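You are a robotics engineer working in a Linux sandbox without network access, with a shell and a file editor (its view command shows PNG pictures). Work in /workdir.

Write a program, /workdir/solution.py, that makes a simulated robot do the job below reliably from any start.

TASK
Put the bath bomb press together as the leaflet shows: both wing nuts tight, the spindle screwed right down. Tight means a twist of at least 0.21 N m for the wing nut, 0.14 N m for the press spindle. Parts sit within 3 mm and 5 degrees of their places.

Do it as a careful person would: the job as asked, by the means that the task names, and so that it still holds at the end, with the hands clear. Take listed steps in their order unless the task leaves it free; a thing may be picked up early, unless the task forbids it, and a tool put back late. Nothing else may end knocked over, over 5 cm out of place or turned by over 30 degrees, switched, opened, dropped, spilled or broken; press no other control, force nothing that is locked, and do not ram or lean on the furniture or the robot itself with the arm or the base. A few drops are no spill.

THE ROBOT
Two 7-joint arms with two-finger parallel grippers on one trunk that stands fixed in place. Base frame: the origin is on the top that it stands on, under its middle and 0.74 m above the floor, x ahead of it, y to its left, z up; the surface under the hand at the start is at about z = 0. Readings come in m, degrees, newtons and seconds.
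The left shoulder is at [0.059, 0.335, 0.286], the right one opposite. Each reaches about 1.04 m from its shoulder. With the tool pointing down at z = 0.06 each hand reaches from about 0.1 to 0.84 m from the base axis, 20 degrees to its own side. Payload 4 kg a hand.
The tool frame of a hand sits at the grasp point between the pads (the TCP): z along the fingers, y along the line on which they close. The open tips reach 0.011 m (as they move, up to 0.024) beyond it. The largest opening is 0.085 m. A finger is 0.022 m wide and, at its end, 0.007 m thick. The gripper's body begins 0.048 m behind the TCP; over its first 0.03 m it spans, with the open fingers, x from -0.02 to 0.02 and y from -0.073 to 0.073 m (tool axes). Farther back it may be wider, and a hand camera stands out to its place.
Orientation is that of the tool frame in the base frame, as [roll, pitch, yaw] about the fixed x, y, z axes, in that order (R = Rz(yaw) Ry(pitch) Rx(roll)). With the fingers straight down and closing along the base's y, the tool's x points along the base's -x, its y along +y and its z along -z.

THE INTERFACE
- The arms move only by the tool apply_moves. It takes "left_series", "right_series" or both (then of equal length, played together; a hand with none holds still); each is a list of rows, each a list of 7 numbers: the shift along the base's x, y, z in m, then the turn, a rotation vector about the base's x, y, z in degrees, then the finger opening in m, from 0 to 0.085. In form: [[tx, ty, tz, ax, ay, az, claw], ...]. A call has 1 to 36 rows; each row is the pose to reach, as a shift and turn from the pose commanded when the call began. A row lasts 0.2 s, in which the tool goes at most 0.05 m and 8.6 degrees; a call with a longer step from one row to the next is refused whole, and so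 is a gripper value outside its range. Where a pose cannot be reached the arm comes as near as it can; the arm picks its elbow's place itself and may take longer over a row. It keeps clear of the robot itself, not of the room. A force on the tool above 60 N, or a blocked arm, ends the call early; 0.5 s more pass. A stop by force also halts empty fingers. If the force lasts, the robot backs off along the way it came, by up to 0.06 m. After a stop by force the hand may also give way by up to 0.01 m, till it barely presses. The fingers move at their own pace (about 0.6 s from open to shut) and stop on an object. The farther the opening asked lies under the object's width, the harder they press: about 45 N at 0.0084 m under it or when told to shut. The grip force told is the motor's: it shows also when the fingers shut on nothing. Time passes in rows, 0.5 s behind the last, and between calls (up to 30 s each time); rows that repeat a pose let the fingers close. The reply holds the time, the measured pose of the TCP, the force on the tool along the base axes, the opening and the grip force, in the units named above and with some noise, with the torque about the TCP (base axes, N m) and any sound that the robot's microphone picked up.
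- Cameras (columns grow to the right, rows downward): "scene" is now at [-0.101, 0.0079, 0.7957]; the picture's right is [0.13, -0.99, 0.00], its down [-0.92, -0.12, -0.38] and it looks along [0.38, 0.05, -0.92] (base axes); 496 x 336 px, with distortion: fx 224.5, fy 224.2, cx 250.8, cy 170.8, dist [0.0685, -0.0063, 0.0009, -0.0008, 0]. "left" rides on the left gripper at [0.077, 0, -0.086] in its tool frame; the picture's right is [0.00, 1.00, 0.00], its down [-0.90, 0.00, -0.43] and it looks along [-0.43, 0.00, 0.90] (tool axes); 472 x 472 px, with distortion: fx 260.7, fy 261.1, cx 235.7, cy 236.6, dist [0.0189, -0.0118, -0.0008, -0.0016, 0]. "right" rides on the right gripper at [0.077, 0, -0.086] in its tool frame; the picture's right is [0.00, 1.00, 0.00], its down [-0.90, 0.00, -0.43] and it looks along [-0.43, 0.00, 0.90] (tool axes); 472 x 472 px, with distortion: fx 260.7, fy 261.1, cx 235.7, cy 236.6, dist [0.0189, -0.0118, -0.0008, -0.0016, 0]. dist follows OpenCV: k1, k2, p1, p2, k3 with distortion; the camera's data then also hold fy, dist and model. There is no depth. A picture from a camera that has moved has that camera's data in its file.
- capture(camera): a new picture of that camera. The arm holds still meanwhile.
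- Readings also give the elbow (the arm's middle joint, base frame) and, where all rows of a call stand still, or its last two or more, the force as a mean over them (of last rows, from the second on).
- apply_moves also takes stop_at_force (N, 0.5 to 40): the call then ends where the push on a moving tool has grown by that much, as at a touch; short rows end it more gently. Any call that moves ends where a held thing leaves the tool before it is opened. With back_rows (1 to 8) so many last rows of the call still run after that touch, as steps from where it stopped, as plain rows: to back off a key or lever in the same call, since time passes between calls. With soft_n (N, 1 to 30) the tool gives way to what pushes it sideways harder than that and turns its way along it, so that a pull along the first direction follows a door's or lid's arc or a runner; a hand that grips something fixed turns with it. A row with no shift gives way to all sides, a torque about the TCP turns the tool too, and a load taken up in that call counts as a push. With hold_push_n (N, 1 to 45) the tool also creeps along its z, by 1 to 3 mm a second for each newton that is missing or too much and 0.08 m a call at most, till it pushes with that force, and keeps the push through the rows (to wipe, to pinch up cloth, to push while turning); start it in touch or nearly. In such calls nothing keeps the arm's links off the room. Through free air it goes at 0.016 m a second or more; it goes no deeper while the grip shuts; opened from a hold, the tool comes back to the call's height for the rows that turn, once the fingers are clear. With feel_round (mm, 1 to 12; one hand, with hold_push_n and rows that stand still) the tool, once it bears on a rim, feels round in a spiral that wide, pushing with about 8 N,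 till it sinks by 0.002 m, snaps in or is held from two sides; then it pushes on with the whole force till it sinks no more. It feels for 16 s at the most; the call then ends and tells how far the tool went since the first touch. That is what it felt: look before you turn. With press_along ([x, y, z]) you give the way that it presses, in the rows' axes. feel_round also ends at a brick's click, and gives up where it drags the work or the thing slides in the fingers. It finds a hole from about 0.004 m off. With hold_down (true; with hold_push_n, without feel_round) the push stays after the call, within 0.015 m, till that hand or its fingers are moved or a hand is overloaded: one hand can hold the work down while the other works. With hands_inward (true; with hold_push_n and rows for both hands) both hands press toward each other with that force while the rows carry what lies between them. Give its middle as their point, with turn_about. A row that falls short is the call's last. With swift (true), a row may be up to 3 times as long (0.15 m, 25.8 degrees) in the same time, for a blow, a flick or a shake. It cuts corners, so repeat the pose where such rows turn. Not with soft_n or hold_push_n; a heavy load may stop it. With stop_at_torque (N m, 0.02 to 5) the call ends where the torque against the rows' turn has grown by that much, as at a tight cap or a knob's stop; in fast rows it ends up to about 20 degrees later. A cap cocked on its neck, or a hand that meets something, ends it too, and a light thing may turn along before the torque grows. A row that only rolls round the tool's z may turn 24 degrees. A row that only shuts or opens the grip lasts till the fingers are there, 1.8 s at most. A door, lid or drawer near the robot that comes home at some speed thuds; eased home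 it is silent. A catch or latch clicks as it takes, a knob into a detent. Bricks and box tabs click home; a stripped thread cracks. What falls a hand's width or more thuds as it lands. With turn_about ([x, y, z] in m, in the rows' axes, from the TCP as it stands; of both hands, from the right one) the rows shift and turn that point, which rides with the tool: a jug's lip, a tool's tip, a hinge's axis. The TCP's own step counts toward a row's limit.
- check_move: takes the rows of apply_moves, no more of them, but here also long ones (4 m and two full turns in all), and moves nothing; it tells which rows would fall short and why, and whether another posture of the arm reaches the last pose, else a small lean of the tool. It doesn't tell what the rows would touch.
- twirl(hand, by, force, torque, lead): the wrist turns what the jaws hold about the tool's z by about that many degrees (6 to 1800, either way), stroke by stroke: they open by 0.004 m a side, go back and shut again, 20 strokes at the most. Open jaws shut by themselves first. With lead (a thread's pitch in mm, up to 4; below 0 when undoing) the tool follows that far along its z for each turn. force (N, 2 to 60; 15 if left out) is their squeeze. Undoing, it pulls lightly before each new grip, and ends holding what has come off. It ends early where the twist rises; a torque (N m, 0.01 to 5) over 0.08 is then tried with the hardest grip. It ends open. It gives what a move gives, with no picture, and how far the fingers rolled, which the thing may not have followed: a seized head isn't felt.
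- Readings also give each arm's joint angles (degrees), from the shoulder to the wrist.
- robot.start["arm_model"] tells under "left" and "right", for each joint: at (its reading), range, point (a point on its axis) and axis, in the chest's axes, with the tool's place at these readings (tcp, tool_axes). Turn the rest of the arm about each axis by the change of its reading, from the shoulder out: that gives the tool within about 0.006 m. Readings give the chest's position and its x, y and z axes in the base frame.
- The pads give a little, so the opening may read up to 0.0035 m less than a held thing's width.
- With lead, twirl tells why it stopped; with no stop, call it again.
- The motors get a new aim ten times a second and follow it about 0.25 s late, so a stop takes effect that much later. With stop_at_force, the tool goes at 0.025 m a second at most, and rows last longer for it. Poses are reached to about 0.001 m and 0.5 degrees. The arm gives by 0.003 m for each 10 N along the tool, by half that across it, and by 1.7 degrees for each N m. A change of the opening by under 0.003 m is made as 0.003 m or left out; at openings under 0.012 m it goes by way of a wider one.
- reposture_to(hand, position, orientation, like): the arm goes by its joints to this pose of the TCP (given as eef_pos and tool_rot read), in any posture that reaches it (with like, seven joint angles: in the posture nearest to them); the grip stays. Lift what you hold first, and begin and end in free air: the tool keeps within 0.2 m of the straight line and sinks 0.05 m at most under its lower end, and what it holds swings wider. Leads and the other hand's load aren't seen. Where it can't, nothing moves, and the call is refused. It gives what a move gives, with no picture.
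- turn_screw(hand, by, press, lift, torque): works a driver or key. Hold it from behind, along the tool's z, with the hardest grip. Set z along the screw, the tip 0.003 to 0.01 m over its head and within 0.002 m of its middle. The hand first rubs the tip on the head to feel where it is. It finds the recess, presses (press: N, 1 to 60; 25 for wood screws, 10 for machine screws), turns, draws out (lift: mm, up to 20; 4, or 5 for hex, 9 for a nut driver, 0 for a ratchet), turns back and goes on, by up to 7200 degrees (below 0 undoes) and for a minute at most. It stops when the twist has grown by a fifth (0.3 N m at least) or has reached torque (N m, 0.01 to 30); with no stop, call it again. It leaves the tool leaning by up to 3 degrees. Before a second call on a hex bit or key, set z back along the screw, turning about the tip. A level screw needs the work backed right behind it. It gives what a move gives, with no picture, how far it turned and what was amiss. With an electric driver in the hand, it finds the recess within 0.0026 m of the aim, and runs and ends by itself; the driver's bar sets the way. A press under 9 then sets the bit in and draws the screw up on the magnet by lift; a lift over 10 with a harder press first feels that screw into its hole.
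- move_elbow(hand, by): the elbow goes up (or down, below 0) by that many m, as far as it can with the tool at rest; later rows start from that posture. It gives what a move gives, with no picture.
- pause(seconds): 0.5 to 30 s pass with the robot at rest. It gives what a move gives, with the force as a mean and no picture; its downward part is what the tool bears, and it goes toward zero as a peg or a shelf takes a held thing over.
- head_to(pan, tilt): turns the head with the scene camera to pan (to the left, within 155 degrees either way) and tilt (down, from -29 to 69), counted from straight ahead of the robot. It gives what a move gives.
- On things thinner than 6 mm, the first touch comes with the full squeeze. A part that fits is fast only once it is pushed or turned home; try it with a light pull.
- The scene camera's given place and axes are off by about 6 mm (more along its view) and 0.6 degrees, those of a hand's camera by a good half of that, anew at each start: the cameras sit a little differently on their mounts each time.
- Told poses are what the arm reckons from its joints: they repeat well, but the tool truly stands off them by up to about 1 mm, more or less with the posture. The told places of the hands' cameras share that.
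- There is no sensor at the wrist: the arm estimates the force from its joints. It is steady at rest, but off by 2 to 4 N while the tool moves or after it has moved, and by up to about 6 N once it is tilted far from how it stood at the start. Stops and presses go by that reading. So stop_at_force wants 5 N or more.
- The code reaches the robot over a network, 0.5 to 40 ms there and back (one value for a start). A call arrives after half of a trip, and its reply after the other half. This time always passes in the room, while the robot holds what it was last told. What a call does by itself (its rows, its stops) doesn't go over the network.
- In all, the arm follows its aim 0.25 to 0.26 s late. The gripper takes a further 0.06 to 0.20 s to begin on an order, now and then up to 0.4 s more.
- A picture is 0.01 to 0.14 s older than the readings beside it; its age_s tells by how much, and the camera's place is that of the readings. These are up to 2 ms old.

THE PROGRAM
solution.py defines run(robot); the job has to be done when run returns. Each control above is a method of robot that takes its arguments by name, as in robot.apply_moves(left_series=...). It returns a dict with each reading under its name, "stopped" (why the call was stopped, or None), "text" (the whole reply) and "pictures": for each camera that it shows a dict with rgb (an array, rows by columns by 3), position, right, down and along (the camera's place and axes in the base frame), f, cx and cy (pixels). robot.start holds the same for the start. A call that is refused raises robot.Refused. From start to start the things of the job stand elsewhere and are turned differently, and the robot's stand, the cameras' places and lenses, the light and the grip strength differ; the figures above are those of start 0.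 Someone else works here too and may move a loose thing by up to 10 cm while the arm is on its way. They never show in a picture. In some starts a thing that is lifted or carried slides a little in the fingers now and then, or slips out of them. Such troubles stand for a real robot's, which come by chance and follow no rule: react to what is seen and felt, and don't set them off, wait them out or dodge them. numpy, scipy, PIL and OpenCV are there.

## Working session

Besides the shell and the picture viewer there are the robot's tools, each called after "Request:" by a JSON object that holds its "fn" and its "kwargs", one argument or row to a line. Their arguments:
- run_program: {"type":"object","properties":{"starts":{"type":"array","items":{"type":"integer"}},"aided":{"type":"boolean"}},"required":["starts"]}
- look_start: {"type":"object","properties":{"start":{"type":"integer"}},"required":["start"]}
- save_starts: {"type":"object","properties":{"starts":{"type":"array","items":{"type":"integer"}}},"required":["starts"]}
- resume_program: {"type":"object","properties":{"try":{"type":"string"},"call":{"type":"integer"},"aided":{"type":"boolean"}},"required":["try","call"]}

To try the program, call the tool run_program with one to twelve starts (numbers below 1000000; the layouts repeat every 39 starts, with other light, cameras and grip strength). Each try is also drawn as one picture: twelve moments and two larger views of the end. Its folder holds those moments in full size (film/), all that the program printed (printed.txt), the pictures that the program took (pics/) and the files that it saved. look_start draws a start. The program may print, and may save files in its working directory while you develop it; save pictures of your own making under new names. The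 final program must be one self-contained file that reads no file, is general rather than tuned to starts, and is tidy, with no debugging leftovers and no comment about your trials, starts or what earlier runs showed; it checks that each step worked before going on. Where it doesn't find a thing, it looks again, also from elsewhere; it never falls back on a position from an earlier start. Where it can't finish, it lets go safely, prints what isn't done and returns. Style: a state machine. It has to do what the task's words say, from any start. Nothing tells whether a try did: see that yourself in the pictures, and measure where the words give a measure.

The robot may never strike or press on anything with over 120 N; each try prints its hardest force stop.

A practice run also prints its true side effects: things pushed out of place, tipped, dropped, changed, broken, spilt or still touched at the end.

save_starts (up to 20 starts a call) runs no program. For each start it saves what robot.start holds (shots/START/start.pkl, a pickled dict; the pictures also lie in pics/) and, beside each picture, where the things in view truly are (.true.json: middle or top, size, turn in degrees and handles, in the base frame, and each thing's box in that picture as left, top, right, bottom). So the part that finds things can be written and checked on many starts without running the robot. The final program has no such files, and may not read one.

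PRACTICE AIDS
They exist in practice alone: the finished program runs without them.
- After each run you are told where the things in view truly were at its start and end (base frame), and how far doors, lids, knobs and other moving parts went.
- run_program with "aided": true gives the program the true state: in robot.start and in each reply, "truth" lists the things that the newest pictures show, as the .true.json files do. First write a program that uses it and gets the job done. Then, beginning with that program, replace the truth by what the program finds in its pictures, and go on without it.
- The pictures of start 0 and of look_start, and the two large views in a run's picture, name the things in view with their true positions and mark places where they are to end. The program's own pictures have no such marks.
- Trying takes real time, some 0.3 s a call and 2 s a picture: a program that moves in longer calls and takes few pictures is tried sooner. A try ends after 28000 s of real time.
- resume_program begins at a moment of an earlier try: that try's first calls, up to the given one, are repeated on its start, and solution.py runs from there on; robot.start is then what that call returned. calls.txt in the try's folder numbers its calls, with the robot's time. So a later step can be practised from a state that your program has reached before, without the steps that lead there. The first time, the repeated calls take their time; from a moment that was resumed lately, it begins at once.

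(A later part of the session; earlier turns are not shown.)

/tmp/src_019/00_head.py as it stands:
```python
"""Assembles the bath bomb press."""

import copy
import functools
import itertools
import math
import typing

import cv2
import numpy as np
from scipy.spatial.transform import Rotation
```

```bash
cd /workdir && wc -l src/*.py && cat src/00_head.py src/10_geometry.py src/20_hand.py
```

```text
    12 src/00_head.py
   206 src/10_geometry.py
    93 src/20_hand.py
   263 src/30_vision.py
    47 src/32_mount.py
    90 src/34_search.py
    88 src/40_things.py
    76 src/45_parts.py
   228 src/50_arm.py
   210 src/60_scene.py
   360 src/70_plans.py
   471 src/80_job.py
  2144 total
"""Assembles the bath bomb press."""

import copy
import functools
import heapq
import itertools
import math
import typing

import cv2
import numpy as np
from scipy.spatial.transform import Rotation
# ---------------------------------------------------------------- geometry
# Lengths are in mm, angles in degrees; a pose is a 4 x 4 matrix.

X, Y, Z = np.eye(3)


def unit(v):
    return v / np.maximum(np.linalg.norm(v, axis=-1, keepdims=True), 1e-9)


def cross(a, b):
    return a[..., (1, 2, 0)] * b[..., (2, 0, 1)] - a[..., (2, 0, 1)] * b[..., (1, 2, 0)]


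def turn(vector):
    return cv2.Rodrigues(np.radians(vector))[0]


def turn_of(matrix):
    return Rotation.from_matrix(matrix).as_rotvec(degrees=True)


def pose(place=(0, 0, 0), axes=None):
    result = np.eye(4)
    result[:3, 3] = place
    if axes is not None:
        result[:3, :3] = axes
    return result


def spun(vector):
    return pose(axes=turn(vector))


def inverse(p):
    return pose(-p[:3, :3].T @ p[:3, 3], p[:3, :3].T)


def carry(p, points):
    return np.asarray(points, float) @ p[:3, :3].T + p[:3, 3]


def shifted(p, shift):
    return pose(p[:3, 3] + shift, p[:3, :3])


def apart(a, b):
    """Distance and angle between two poses."""
    return (np.linalg.norm(a[:3, 3] - b[:3, 3]),
            np.linalg.norm(turn_of(a[:3, :3] @ b[:3, :3].T)))


def between(a, b, share):
    return pose(a[:3, 3] + share * (b[:3, 3] - a[:3, 3]),
                turn(share * turn_of(b[:3, :3] @ a[:3, :3].T)) @ a[:3, :3])


def line(a, b, step, angle=8.0):
    """Poses on the straight way from a (left out) to b."""
    distance, swing = apart(a, b)
    count = max(1, math.ceil(max(distance / step, swing / angle)))
    return [between(a, b, k / count) for k in range(1, count + 1)]


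def tilt_of(p):
    return math.degrees(math.acos(np.clip(p[2, 2], -1, 1)))


def yaw_of(p):
    return math.degrees(math.atan2(p[1, 0], p[0, 0]))


def wrap(angle, period=360.0):
    return (angle + period / 2) % period - period / 2


def swing_onto(a, b):
    """The least turn that takes direction a to direction b."""
    axis = cross(a, b)
    if np.linalg.norm(axis) < 1e-9 and a @ b < 0:
        return turn(180 * unit(cross(a, X if abs(a[0]) < 0.9 else Y)))
    return turn(unit(axis) * math.degrees(math.atan2(np.linalg.norm(axis), a @ b)))


def pointing_down(yaw):
    """Tool axes with the fingers straight down and the camera on the side of yaw."""
    return turn(Z * yaw) @ np.diag([1.0, -1.0, -1.0])


def lean_and_yaw(tool):
    """A tool's axes as a yaw while pointing down, followed by a lean (a rotation vector)."""
    lean = swing_onto(-Z, tool[:3, 2])
    return turn_of(lean), yaw_of(lean.T @ tool[:3, :3])


def about(point, vector):
    """The motion that turns things about a point."""
    return pose(point) @ spun(vector) @ pose(-np.asarray(point))


class Solid:
    """A box, or a cylinder about its z (a tube if it has a bore)."""

    def __init__(self, frame, half, is_round=False, bore=0.0):
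        self.frame, self.half = frame, np.asarray(half, float)
        self.is_round, self.bore = is_round, bore

    def at(self, p):
        return Solid(p @ self.frame, self.half, self.is_round, self.bore)

    def bounds(self):
        reach = np.abs(self.frame[:3, :3]) @ self.half
        return [*(self.frame[:3, 3] - reach).tolist(), *(self.frame[:3, 3] + reach).tolist()]

    def local(self, points):
        return (points - self.frame[:3, 3]) @ self.frame[:3, :3]

    def distance(self, points):
        x, y, z = np.abs(self.local(points)).T
        if self.is_round:
            radius = np.hypot(x, y)
            gaps = [radius - self.half[0], self.bore - radius if self.bore else -1e3, z - self.half[2]]
        else:
            gaps = [x - self.half[0], y - self.half[1], z - self.half[2]]
        outside = np.sqrt(sum(np.maximum(gap, 0) ** 2 for gap in gaps))
        return outside + np.minimum(functools.reduce(np.maximum, gaps), 0)

    def hides(self, points, eye, slack=0.0):
        """Which of the points does the solid, shrunk by slack, hide from the eye?"""
        start = self.local(points)
        way = self.local(eye) - start
        way[np.abs(way) < 1e-9] = 1e-9
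        half = np.maximum(self.half - slack, 0.01)
        flat = slice(2, 3) if self.is_round else slice(0, 3)
        ends = np.stack([(sign * half[flat] - start[:, flat]) / way[:, flat] for sign in (-1, 1)])
        enter, leave = np.maximum(ends.min(0).max(1), 0), np.minimum(ends.max(0).min(1), 1)
        if not self.is_round:
            return enter < leave
        a, b = (way[:, :2] ** 2).sum(1), (way[:, :2] * start[:, :2]).sum(1)

        def crossing(radius):
            root = np.sqrt(np.maximum(b * b - a * ((start[:, :2] ** 2).sum(1) - radius ** 2), 0))
            return (-b - root) / a, (-b + root) / a

        first, last = crossing(half[0])
        enter, leave = np.maximum(enter, first), np.minimum(leave, last)
        if not self.bore:
            return enter < leave
        first, last = crossing(self.bore + slack)
        return (enter < leave) & ((enter < first) | (leave > last))

    def skin(self, spacing):
        """Points all over the surface."""
        def marks(h):
            return np.linspace(-h, h, max(2, math.ceil(2 * h / spacing) + 1))

        if self.is_round:
            radius, height = self.half[0], self.half[2]
            rings = [(radius, z) for z in marks(height)]
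            rings += [(r, z) for r in np.arange(radius - spacing, self.bore, -spacing)
                      for z in (-height, height)]
            points = np.concatenate([circle(r, z, max(6, math.ceil(6.3 * r / spacing)))
                                     for r, z in rings])
        else:
            points = np.stack(np.meshgrid(*map(marks, self.half)), -1).reshape(-1, 3)
            points = points[(np.abs(points) >= self.half - 1e-6).any(1)]
        return carry(self.frame, points)


def circle(radius, z, count):
    angles = np.arange(count) * 2 * np.pi / count
    return np.stack([radius * np.cos(angles), radius * np.sin(angles), np.full(count, z)], -1)


def box(xs, ys, zs):
    spans = np.array([xs, ys, zs], float)
    return Solid(pose(spans.mean(1)), np.abs(spans[:, 1] - spans[:, 0]) / 2)


def cylinder(radius, low, high, x=0.0, y=0.0, bore=0.0):
    return Solid(pose((x, y, (low + high) / 2)), (radius, radius, (high - low) / 2), True, bore)


def rod(a, b, radius):
    return Solid(pose((a + b) / 2, swing_onto(Z, unit(b - a))), (radius, radius, np.linalg.norm(b - a) / 2), True)


def clearance(points, solids, limit=40.0):
    """The least distance from the points to the solids, up to a limit."""
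    low, high = points.min(0).tolist(), points.max(0).tolist()
    for solid in solids:
        x0, y0, z0, x1, y1, z1 = solid.bounds
        if max(x0 - high[0], y0 - high[1], z0 - high[2], low[0] - x1, low[1] - y1, low[2] - z1) < limit:
            limit = min(limit, float(solid.distance(points).min()))
    return limit


def height_over(points, floors):
    """How high the lowest of the points stands over the level boxes under it."""
    gaps = [math.inf]
    for floor in floors:
        local = floor.local(points)
        over = (np.abs(local[:, :2]) < floor.half[:2] - 2).all(1) & (local[:, 2] > -floor.half[2] - 2)
        gaps.extend(local[over, 2] - floor.half[2])
    return min(gaps)
# ---------------------------------------------------------------- the robot's shape and reach

FULL_OPENING = 85.0


def tip_reach(opening):
    """How far the fingertips stand beyond the TCP."""
    return math.sqrt(57.0 ** 2 - (opening / 2 - 6) ** 2) - 32.8


def finger_solids(opening):
    inner, tip = opening / 2, tip_reach(opening)
    spans = [((-11, 11), (inner, inner + 7.5), (tip - 38, tip)),
             ((-9, 9), (inner + 7, inner + 14), (tip - 40, tip - 7)),
             ((-20, 20), (max(inner, 5), inner + 31), (tip - 55, tip - 37)),
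             ((-20, 20), (8, 62 + opening / 7), (-92, tip - 52))]
    return [box(xs, side * np.array(ys), zs) for xs, ys, zs in spans for side in (-1, 1)]


BODY_SOLIDS = [box((-20, 20), (-22, 22), (-60, -48)), box((-30, 30), (-43, 43), (-102, -58)),
               cylinder(39, -150, -100), box((62, 99), (-15, 15), (-116, -79)), box((36, 66), (-8, 8), (-124, -100)),
               box((36, 80), (-48, 48), (-162, -133)), box((-59, -36), (-19, 19), (-119, -80)),
               cylinder(46, -350, -150)]


@functools.lru_cache(maxsize=None)
def hand_skin(opening):
    """Groups of points that stand for the hand in the tool frame, each with the mm to add to its gaps.

    The pads, which are placed exactly, get a bonus; the wrist is given by its axis.
    """
    fingers = finger_solids(opening)
    return ((np.concatenate([s.skin(4.5) for s in fingers[:4]]), 3.1),
            (np.concatenate([s.skin(10) for s in fingers[4:] + BODY_SOLIDS[:2]]), 0.0),
            (np.concatenate([s.skin(12) for s in BODY_SOLIDS[2:-1]] + [circle(46, -150, 20)]), 0.0),
            (np.linspace((0, 0, -175), (0, 0, -325), 8), -46.0))


def hand_gap(tool, opening, solids, limit=25.0):
    """How near the hand comes to the solids, up to a limit."""
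    for points, bonus in hand_skin(round(opening)):
        limit = clearance(carry(tool, points), solids, limit - bonus) + bonus
    return limit


def euler_zyz(r):
    """Angles about z, y and z, of the two sets the one whose last is nearer to 0."""
    first, last = math.atan2(r[1, 2], r[0, 2]), math.atan2(r[2, 1], -r[2, 0])
    angles = np.degrees([first, math.acos(np.clip(r[2, 2], -1, 1)), last])
    return angles if abs(angles[2]) <= 90 else wrap(angles * [1, -1, 1] + [180, 0, 180])


class Chain:
    """An arm's kinematics: three joints at the shoulder, an elbow, three at the wrist."""

    def __init__(self, model, chest):
        self.points, self.axes = [], []
        moved = chest
        for point, axis, angle in zip(model["point"], model["axis"], model["at"]):
            point, axis = 1000 * np.array(point), unit(np.array(axis))
            self.points.append(carry(moved, point))
            self.axes.append(moved[:3, :3] @ axis)
            moved = moved @ pose(point) @ spun(-angle * axis) @ pose(-point)
        self.stretched = moved @ pose(1000 * np.array(model["tcp"]), np.array(model["tool_axes"]).T)
        self.limits = np.array(model["range"], float)
        self.signs = np.sign(np.sum(self.axes, axis=1))
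        self.shoulder = np.array([*self.points[0][:2], self.points[1][2]])
        self.upper = self.points[3][2] - self.points[1][2]
        self.fore = self.points[5][2] - self.points[3][2]
        self.hand = self.stretched[2, 3] - self.points[5][2]

    def solve(self, tool):
        """Joint angles and the forearm's ends, with the elbow at its top; None if out of reach."""
        wrist = tool[:3, 3] - self.hand * tool[:3, 2]
        span = np.linalg.norm(wrist - self.shoulder)
        along = (wrist - self.shoulder) / span
        foot = (self.upper ** 2 - self.fore ** 2 + span ** 2) / (2 * span)
        if foot >= self.upper:
            return None
        elbow = self.shoulder + along * foot + unit(Z - along * along[2]) * math.sqrt(self.upper ** 2 - foot ** 2)
        upper, fore = unit(elbow - self.shoulder), unit(wrist - elbow)
        hinge = unit(cross(upper, fore))
        at_shoulder = np.stack([cross(hinge, upper), hinge, upper], 1)
        at_elbow = np.stack([cross(hinge, fore), hinge, fore], 1)
        at_wrist = at_elbow.T @ tool[:3, :3] @ self.stretched[:3, :3].T
        bend = math.degrees(math.acos(np.clip(upper @ fore, -1, 1)))
        joints = np.r_[euler_zyz(at_shoulder), bend, -euler_zyz(at_wrist.T)[::-1]]
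        return joints * self.signs, elbow, wrist

    def slack(self, joints):
        """Degrees left to the nearest end of a joint's range, or to a straight elbow or wrist."""
        room = np.minimum(joints - self.limits[:, 0], self.limits[:, 1] - joints)
        return min(*room[:6], room[6] / 2, joints[3] - 20, joints[5] - 8)
```

```bash
cd /workdir && cat src/80_job.py
```

```text
# ---------------------------------------------------------------- the job, as a state machine

# How far a fit may stray: a part that sits firm in the hand, one that has slid, one in the press.
STEADY = (1.0, 0.3, 1.5, 0.4, 1.0, 0.4)
SLID = (4.0, 0.5, 4.0, 0.6, 6.0, 1.5)
IN_PRESS = (1.5, 1.5, 1.5, 1.0, 1.0, 3.0)

# Where a hand looks down from, for the left side: x, y and yaw. Each new survey takes the next round.
ROUNDS = (((330, 410, 50), (360, 250, 0), (330, 90, -50), (300, 50, -140)),
          ((380, 470, 110), (390, 300, 60), (370, 140, 100), (340, -20, 20), (280, 120, -90)),
          ((330, 520, -20), (350, 340, -70), (380, 190, -120), (260, 60, -170), (250, -60, -60)))

MOST_STATES = 120  # for one step of the leaflet
TWIST_ERROR = 0.13  # N m by which the arm may misjudge a twist


class Job:
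    """Each state is a method that returns the next state."""

    def __init__(self, robot):
        self.rig, self.scene = Rig(robot), Scene()
        self.step = self.states = self.surveys = self.misses = 0
        self.arm = self.part = self.plan = self.held = self.place = None
        self.base_lost = self.room_made = False
        self.merit, self.trouble = 0.0, "it took too many tries"

    def run(self):
        state = self.survey
        while state:
            self.states += 1
            if self.states > MOST_STATES and self.held is None:
                state = self.finish
            try:
                state = self.enter(state)
            except Setback as setback:
                self.note("SETBACK", setback)
                self.trouble = str(setback)
                state = self.recover if state != self.finish else None

    def enter(self, state):
        return state()

    def note(self, *words):
        pass

    # -- moving and looking

    def obstacles(self, arm, without=None):
        return self.scene.solids(without) + self.rig.other(arm).solids

    def use(self, arm):
        """Makes an arm the working one and takes the other out of its way."""
        other = self.rig.other(arm)
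        if apart(other.pose, other.home)[0] > 20:
            other.travel(other.home, self.obstacles(other))
        self.arm = arm

    def go(self, goal, then=()):
        load = None if self.held is None else carry(self.held, self.part.shape.skin)
        self.arm.travel(goal, self.obstacles(self.arm), then, load)

    def look(self, poses):
        views = []
        for p in poses:
            self.go(p)
            views.append(self.view())
        return views

    def view(self):
        """A view from the working hand; what it holds is measured anew in it."""
        view = self.arm.view()
        if self.held is not None:
            self.check_grip()
            self.measure_held(view)
            view.blinds += self.part.shape.at(self.arm.pose @ self.held)
        return view

    @property
    def holding(self):
        return self.held is not None and self.arm.width > self.arm.opening + 2.5

    def check_grip(self):
        if not self.holding:
            raise Setback(f"the {self.part.name} is not in the fingers")

    def measure_held(self, view):
        """Finds the held part in the hand, also where it has slid or swung."""
        shape, views = self.part.shape, [view.moved(inverse(self.arm.pose))]
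        steady = fit(shape, self.held, views, STEADY, (4, 3, 2, 1.5, 1.5))
        down, pads = -self.arm.pose[2, :3] * [1, 0, 1], Z * (tip_reach(self.arm.width) - 8)
        slid = max((fit(shape, shifted(about(pads, Y * swing) @ self.held, down * slide), views, SLID, (6, 4, 2.5, 1.5))
                    for slide in (0, 4, 8, 13) for swing in (0, 9, -9, 20, -20)), key=lambda found: found.support)
        found = slid if slid.support > (1.1 if self.misses else 1.35) * steady.support + 0.03 else steady
        self.note("held", found.support, self.held, found.pose, views)
        if found.support > 0.3 * (1 - self.states / MOST_STATES):
            self.held = found.pose
        elif self.plan.site.anchor is not self.scene.table:
            raise Setback(f"the {self.part.name} does not lie in the fingers as it should")

    def measure_base(self, views):
        scene = self.scene
        found = fit(BASE, scene.base.pose, views, (3, 3, 1.5, 0.15, 0.15, 1.5), (6, 4, 2.5, 1.5, 1.5),
                    scene.screens(scene.base))
        self.note("base", found.support, scene.base.pose, found.pose, views)
        if found.support < 0.3:
            self.base_lost = True
            raise Setback("the base is not where it was")
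        scene.put_base(found.pose)

    def measure_site(self, views, place):
        """Where the views put a place of the site, lined up with what guides the part there."""
        scene, site = self.scene, self.plan.site
        if site.anchor is scene.bar_board:
            found = fit(BLOCK_FACE, site.anchor.pose, views, (3, 3, 1.5, 0.3, 0.3, 1), CLOSE)
            self.note("block", found.support, site.anchor.pose, found.pose, views)
            site.anchor.pose = found.pose
        elif site.anchor is scene.base:
            self.measure_base(views)
        place = site.anchor.pose @ place
        if site.in_press and self.part.kind.guide:
            guide = scene.part(self.part.kind.guide)
            found = fit(guide.shape, guide.pose, views, (1, 1, 0.5, 0.3, 0.3, 0.3), (2.5, 1.5, 1.5), scene.screens(guide))
            self.note("guide", found.support, guide.pose, found.pose, views)
            guide.pose = found.pose
            top = carry(guide.pose, Z * guide.shape.skin[:, 2].max())
            place[:2, 3] += (top - carry(place, Z * site.depth))[:2]
        return place

    # -- planning

    @property
    def seat(self):
        """Where the part of this step belongs."""
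        name, x = STEPS[self.step]
        return self.scene.base.pose @ pose((x, 0, KINDS[name].seat))

    def on_thread(self, part):
        x, y, z = (inverse(self.seat) @ part.pose)[:3, 3]
        thread = part.kind.thread
        return bool(thread) and math.hypot(x, y) < 3 and -5 < z < thread.start - part.kind.seat + 1 and tilt_of(part.pose) < 8

    def spots(self, near, arms):
        return [spot for arm in arms for spot in free_spots(self.scene, self.part, near, arm)]

    def berth(self, without=None):
        """The best place of the planned site for the part as it lies in the hand."""
        site = self.plan.site
        for _, index in berths(self.arm, self.held, self.plan.grasps.width, site, self.obstacles(self.arm, without)):
            return site.places[index]
        raise Setback(f"there is no way to set the {self.part.name} down")

    def plan_onward(self, part):
        """Plans to take a part to the press or else to stand it up; or None."""
        scene, solids, grasps = self.scene, self.scene.solids(self.part), list(true_grasps(part))
        if self.on_thread(part):
            return plan_grasp(self.rig.arms, part, grasps, thread_site(part), solids)
        plan = plan_grasp(self.rig.arms, part, grasps, press_site(scene, part.kind, STEPS[self.step][1]), solids)
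        if plan or not part.kind.thread or np.linalg.norm(part.pose[:2, 2]) < 0.3:
            return plan
        site = stand_site(scene, part)
        return site and plan_grasp(self.rig.arms, part, grasps, site, solids)

    def plan_aside(self):
        """Plans to lay the part on the bare table; or None."""
        part = self.part
        site = table_site(self.scene, part, part.pose, self.spots(part.middle, self.rig.arms))
        grasps = [*true_grasps(part), *(hub_grasps if is_lying_nut(part.name, part.pose) else rough_grasps)(part)]
        return site and plan_grasp(self.rig.arms, part, grasps, site, self.scene.solids(part))

    def plan_ahead(self):
        """Plans the part's next move; a stop on the way is put where the part can go onward from."""
        plan = self.plan_onward(self.part) or self.plan_aside()
        if plan and not plan.site.in_press:
            site, laid = plan.site, copy.copy(self.part)
            places = berths(plan.arm, plan.held, plan.grasps.width, site, self.scene.solids(self.part), 2.0)
            for _, index in itertools.islice(places, 60):
                laid.pose = laid.come_to_rest(site.anchor.pose @ site.places[index])
                if self.plan_onward(laid):
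                    return plan._replace(site=site._replace(costs=site.costs - 30 * (np.arange(len(site.places)) == index)))
        return plan

    # -- states

    def survey(self):
        """Looks over the table from above with both hands."""
        rig, views = self.rig, []
        skyline = [box((-1000, 2000), (-1500, 1500), (-100, 285)), *TRUNK]
        for arm in sorted(rig.arms, key=lambda arm: -arm.outward * arm.pose[1, 3]):
            arm.move(shifted(arm.pose, Z * max(0.0, 330 - arm.pose[2, 3])), 40)
            if arm is not self.arm or self.held is None:
                arm.opening = FULL_OPENING
            arm.travel(arm.home, skyline + rig.other(arm).solids)
        stations = ROUNDS[self.surveys % len(ROUNDS)]
        self.surveys += 1
        for arm in rig.arms:
            if arm.opening == FULL_OPENING:
                snaps = []
                for x, y, yaw in stations:
                    arm.travel(pose((x, 20 + arm.outward * y, 330), pointing_down(arm.outward * yaw)),
                               skyline + rig.other(arm).solids)
                    snaps.append(arm.snap())
                arm.travel(arm.home, skyline + rig.other(arm).solids)
                if arm.mount is None:
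                    arm.calibrate(snaps)
                views += map(arm.view, snaps)
        self.scene.read(views, self.part if self.held is not None else None)
        self.base_lost = False
        return self.choose if self.held is None else self.carry

    def choose(self):
        """Picks the part for the leaflet's next step."""
        if self.step == len(STEPS):
            return self.finish
        name = STEPS[self.step][0]
        loose = [part for part in self.scene.parts if part.name == name and not part.in_press and part.pose is not None]
        if not loose or self.scene.base.pose is None:
            raise Setback(f"the {'base' if loose else name} is not in sight")
        self.part = min(loose, key=lambda part: (not self.on_thread(part), tilt_of(part.pose)))
        return self.locate if self.room_made else self.make_room

    def make_room(self):
        """Draws the base a few cm away from the robot, if it has to."""
        drag = plan_drag(self.rig.arms, self.scene)
        if drag is None:
            self.room_made = True
            return self.locate
        arm, start, end = drag
        self.use(arm)
        arm.opening = 30.0
        self.go(backed(start, 60), [start, end])
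        if arm.feel(start, 5, 8) > 3:
            raise Setback("the hand met something on its way to the base")
        self.room_made = True
        arm.set_opening(0)
        arm.feel(end, 4, 25)
        arm.set_opening(30)
        arm.move(backed(arm.pose, 60), 10)
        return self.survey

    def locate(self):
        """Looks at the part closely from several sides and plans how to take it."""
        part, before, views, found = self.part, self.part.middle, [], None
        plan = self.plan_onward(part)
        arms = sorted(self.rig.arms, key=lambda arm: (plan and arm is not plan.arm, abs(arm.home[1, 3] - before[1])))
        self.merit = 0.0
        for arm in arms * 2:
            if self.merit > 0.33 or len(views) > 3:
                break
            self.use(arm)
            arm.opening = max(arm.opening, 60)
            views += self.look(itertools.islice(lookouts(arm, before, self.obstacles(arm, part)), 2))
            if len(views) > 1:
                self.merit, found = self.scene.find_near(part, views)
                self.note("seen", self.merit, part.pose, found, views)
        if self.merit < 0.2:
            raise Setback(f"the {part.name} is not where it was")
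        part.pose = found
        if np.linalg.norm(part.middle - before) > 25:
            return self.locate
        self.plan = self.plan_onward(part) if self.on_thread(part) else self.plan_ahead()
        if self.plan is None and self.on_thread(part):
            raise Setback(f"there is no way to turn the {part.name}")
        return self.approach if self.plan else self.nudge

    def nudge(self):
        """Shoves a part away from what keeps the fingers from it."""
        part = self.part
        push = plan_push(self.rig.arms, part, self.scene.solids(part))
        if push is None:
            raise Setback(f"there is no way to take the {part.name}")
        arm, start, end = push
        self.use(arm)
        arm.opening = 0.0
        self.go(shifted(start, 45 * Z), [start, end])
        arm.set_opening(0)
        if arm.feel(start, 5, 7) > 3:
            raise Setback(f"the hand met something beside the {part.name}")
        arm.feel(end, 3, 10)
        part.pose = shifted(part.pose, (arm.pose - start)[:3, 3] * [0.85, 0.85, 0])
        arm.move(shifted(arm.pose, unit((start - end)[:3, 3]) * 3), 3)
        arm.move(shifted(arm.pose, 45 * Z), 10)
        return self.locate

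    def approach(self):
        """Stands off the part with open fingers and takes a last look at it."""
        part, plan = self.part, self.plan
        self.use(plan.arm)
        plan.arm.opening = plan.opening
        self.go(backed(plan.tool, STANDOFF), [plan.tool])
        view = self.view()
        merit, p = self.scene.judge(part, plan.grasps.pose, [view], (2, 2, 0.2, 0.1, 0.1, 0.3), (3, 2, 1.5))
        self.note("seen", merit, plan.grasps.pose, p, [view])
        if merit < 0.35 * self.merit:
            return self.locate
        shift = (p - plan.grasps.pose)[:3, 3] * [1, 1, 0]
        part.pose = shifted(plan.grasps.pose, shift)
        self.plan = plan._replace(tool=shifted(plan.tool, shift), grasps=plan.grasps._replace(pose=part.pose))
        return self.grasp

    def grasp(self):
        """Takes the part; where the fingertips have to come right down to the floor, they feel for it."""
        part, plan, arm = self.part, self.plan, self.arm
        width, held = plan.grasps.width, plan.held
        arm.move(backed(plan.tool, 40), 12)
        if arm.feel(backed(plan.tool, 3), 5, 8) > 3:
            raise Setback(f"the hand met something on its way to the {part.name}")
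        if is_lying_nut(part.name, part.pose) and width > HUB and hand_gap(plan.tool, width, self.scene.floors()) < LEAST_GAP + 0.5:
            arm.feel(shifted(plan.tool, -Z * 4), 1.2, 6, 8)
        else:
            arm.feel(plan.tool, 3, 8)
            held = shifted(held, ((inverse(arm.pose) @ part.pose) - held)[:3, 3] * [1, 0, 1])
        self.note("at", (arm.pose - plan.tool)[:3, 3])
        arm.set_opening(width - 10)
        self.note("gripped", arm.width, arm.reading("grasp_force"), arm.reading("force"))
        if not -6 < arm.width - width < (3 if width > HUB else 12):
            arm.set_opening(plan.opening)
            arm.move(backed(arm.pose, 30), 8)
            return self.locate
        self.held, self.misses = held, 0
        if plan.site.anchor is part:
            self.place = part.pose @ self.berth(part)
            return self.screw
        part.pose = None
        arm.move(shifted(arm.pose, Z * (38 if part.name in ("spring", "spindle") else 18)), 6)
        self.check_grip()
        return self.carry

    def carry(self):
        """Brings the part over its site and measures both."""
        arm, site, views = self.arm, self.plan.site, []
        solids = self.obstacles(arm)
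        place = self.berth()
        above = shifted(site.anchor.pose @ place, Z * (site.depth + 14))
        if site.anchor is not self.scene.table:
            views += self.look([vantage(arm, shifted(above @ inverse(self.held), 20 * Z), above[:3, 3] - 14 * Z,
                                        arm.width, solids, carry(self.held, self.part.shape.skin))])
        self.go(above @ inverse(self.held), [shifted(above @ inverse(self.held), -Z * (site.depth + 14))])
        self.place = self.measure_site([*views, self.view()], place)
        return self.insert

    def insert(self):
        """Lowers the part into its place, feeling round for the way in where it sticks."""
        arm, site, up = self.arm, self.plan.site, self.plan.site.anchor.pose[:3, 2]
        seat = self.place @ inverse(self.held)
        hover = shifted(seat, up * (site.depth + 3))
        arm.move(hover, 8)
        if site.depth:
            arm.settle(hover)
        beyond = (0 if self.part.kind.drop else 2.5) if site.depth else 2.5 if site.anchor is self.scene.base else 5
        rows = line(arm.pose, shifted(seat, up * max(site.depth - 6, 0)), 1.5)
        for attempt in range(3):
            self.check_grip()
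            arm.play(rows + line(rows[-1], shifted(seat, -up * beyond), 4.0), stop_at_force=11 if site.depth else 6)
            short = (arm.pose - seat)[2, 3]
            self.note("inserted", short, (arm.pose - seat)[:2, 3], arm.reading("force"))
            self.check_grip()
            if short < (3.2 if site.anchor is not self.scene.table else 8):
                return self.screw if site.screwed else self.release
            if site.depth and attempt < 2:
                arm.play([arm.pose] * 2, hold_push_n=9, feel_round=3, press_along=(-up).tolist())
                self.note("felt", (arm.pose - seat)[:3, 3])
                if np.linalg.norm((arm.pose - seat)[:2, 3]) > 6:
                    break
            rows = [arm.pose]
        arm.move(shifted(arm.pose, up * (site.depth + 14 - (arm.pose - seat)[2, 3])), 6)
        raise Setback(f"the {self.part.name} did not go home")

    def screw(self):
        """Turns the part down its thread, stroke by stroke, until the twist says that it is tight."""
        arm, part, thread = self.arm, self.part, self.part.kind.thread
        axis, lead, width = self.seat[:3, 2], thread.pitch / 360, self.plan.grasps.width
        start, part.pose, self.held = self.place @ inverse(self.held), self.place, None
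        depth, turned = (part.pose - self.seat)[2, 3], 0.0

        def moved(angle, way):
            return pose(-axis * min(lead * way, depth + 0.5)) @ about(self.place[:3, 3], -axis * angle)

        def phase():
            return wrap(lean_and_yaw(start)[1] - lean_and_yaw(arm.pose)[1] - 90) + 90

        for _ in range(round(depth / lead / STROKE) + 16):
            begun = phase()
            pace = 8.0 if depth - lead * (turned + STROKE) > 1 else 5.0
            angles = np.linspace(begun, STROKE, 2 + int((STROKE - begun) / pace))[1:]
            if arm.play([moved(angle, turned + angle - begun) @ start for angle in angles], stop_at_torque=0.3):
                arm.play([arm.pose @ spun(Z * heave) for heave in (3, 6, 6, 6)])
            turned, twist = turned + phase() - begun, arm.twist
            part.pose = moved(phase(), turned) @ self.place
            self.note("stroke", phase() - begun, depth - lead * turned, arm.width, arm.reading("force"))
            arm.set_opening(thread.opening)
            self.note("twist", twist - arm.twist)
            if twist - arm.twist > thread.tight + TWIST_ERROR:
                part.pose = shifted(part.pose, Z * (self.seat - part.pose)[2, 3])
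                arm.move(backed(arm.pose, 35), 8)
                return self.verify
            if phase() > STROKE - 15:
                back = [arm.pose @ spun(-Z * angle) for angle in np.linspace(0, STROKE, 10)[1:]]
                arm.play(back + line(back[-1], moved(phase() - STROKE, turned) @ start, 5))
            arm.set_opening(width - 10)
            if abs(arm.width - width) > 8:
                break
        self.trouble = f"the {part.name} does not get tight"
        arm.set_opening(thread.opening)
        arm.move(backed(arm.pose, 35), 8)
        return self.locate

    def release(self):
        arm, part, site = self.arm, self.part, self.plan.site
        part.pose = part.come_to_rest(self.place @ pose(-Z * part.kind.drop * site.in_press))
        arm.set_opening(self.plan.grasps.width + 10)
        self.held = None
        arm.move(backed(arm.pose, 35), 8)
        return self.verify if site.in_press else self.locate

    def verify(self):
        """Sees that the part sits in its place."""
        arm, part, scene = self.arm, self.part, self.scene
        views = self.look(itertools.islice(lookouts(arm, part.middle, self.obstacles(arm, part)), 2))
        part.in_press = True
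        self.measure_base(views)
        guesses = [part.pose]
        if part.kind.thread:
            guesses += [part.pose @ spun(Z * slip) for slip in range(15, part.kind.period, 15)]
        elif part.kind.drop:
            guesses += [shifted(part.pose, beside) for beside in circle(17, 0, 12)]
        merit, part.pose = scene.best(part, guesses, views, IN_PRESS, CLOSE[1:])
        self.note("seen", merit, self.seat, part.pose, views)
        if merit < 0.2 or np.linalg.norm(part.middle - carry(self.seat, part.shape.middle)) > 3 or tilt_of(part.pose) > 4:
            part.in_press, self.trouble = False, f"the {part.name} does not sit in its place"
            return self.locate
        self.step, self.states = self.step + 1, 0
        return self.choose

    def recover(self):
        """Gets clear after a setback: has another go with what is in the hand, or looks over the table again."""
        arm, part = self.arm, self.part
        if self.holding:
            self.misses += 1
            site = table_site(self.scene, part, self.plan.grasps.pose, self.spots(arm.pose[:3, 3], [arm]))
            if self.misses > 5 or (self.misses > 2 and site is None):
                return self.lower
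            if self.misses > 2:
                self.plan = self.plan._replace(site=site)
            return self.survey if self.base_lost else self.carry
        if self.held is not None:
            lost, self.held = arm.pose @ self.held, None
            arm.set_opening(self.plan.grasps.width + 10)
            if self.plan.site.in_press and not part.kind.thread and np.linalg.norm((lost - self.seat)[:2, 3]) < 4:
                part.pose = shifted(lost, (self.seat - lost)[:3, 3])
                return self.verify
        if arm is not None:
            arm.move(backed(arm.pose, 30), 8)
        return self.survey

    def lower(self):
        """As a last resort, sets the part down on whatever is under it."""
        arm, self.held = self.arm, None
        arm.feel(shifted(arm.pose, -Z * arm.pose[2, 3]), 5, 7)
        arm.set_opening(self.plan.grasps.width + 10)
        return self.recover

    def finish(self):
        if self.step < len(STEPS):
            print(f"Not done ({self.trouble}):", ", ".join(name for name, _ in STEPS[self.step:]))
        for arm in self.rig.arms:
            if apart(arm.pose, arm.home)[0] > 20:
                arm.travel(arm.home, self.obstacles(arm))


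def run(robot):
    Job(robot).run()
```

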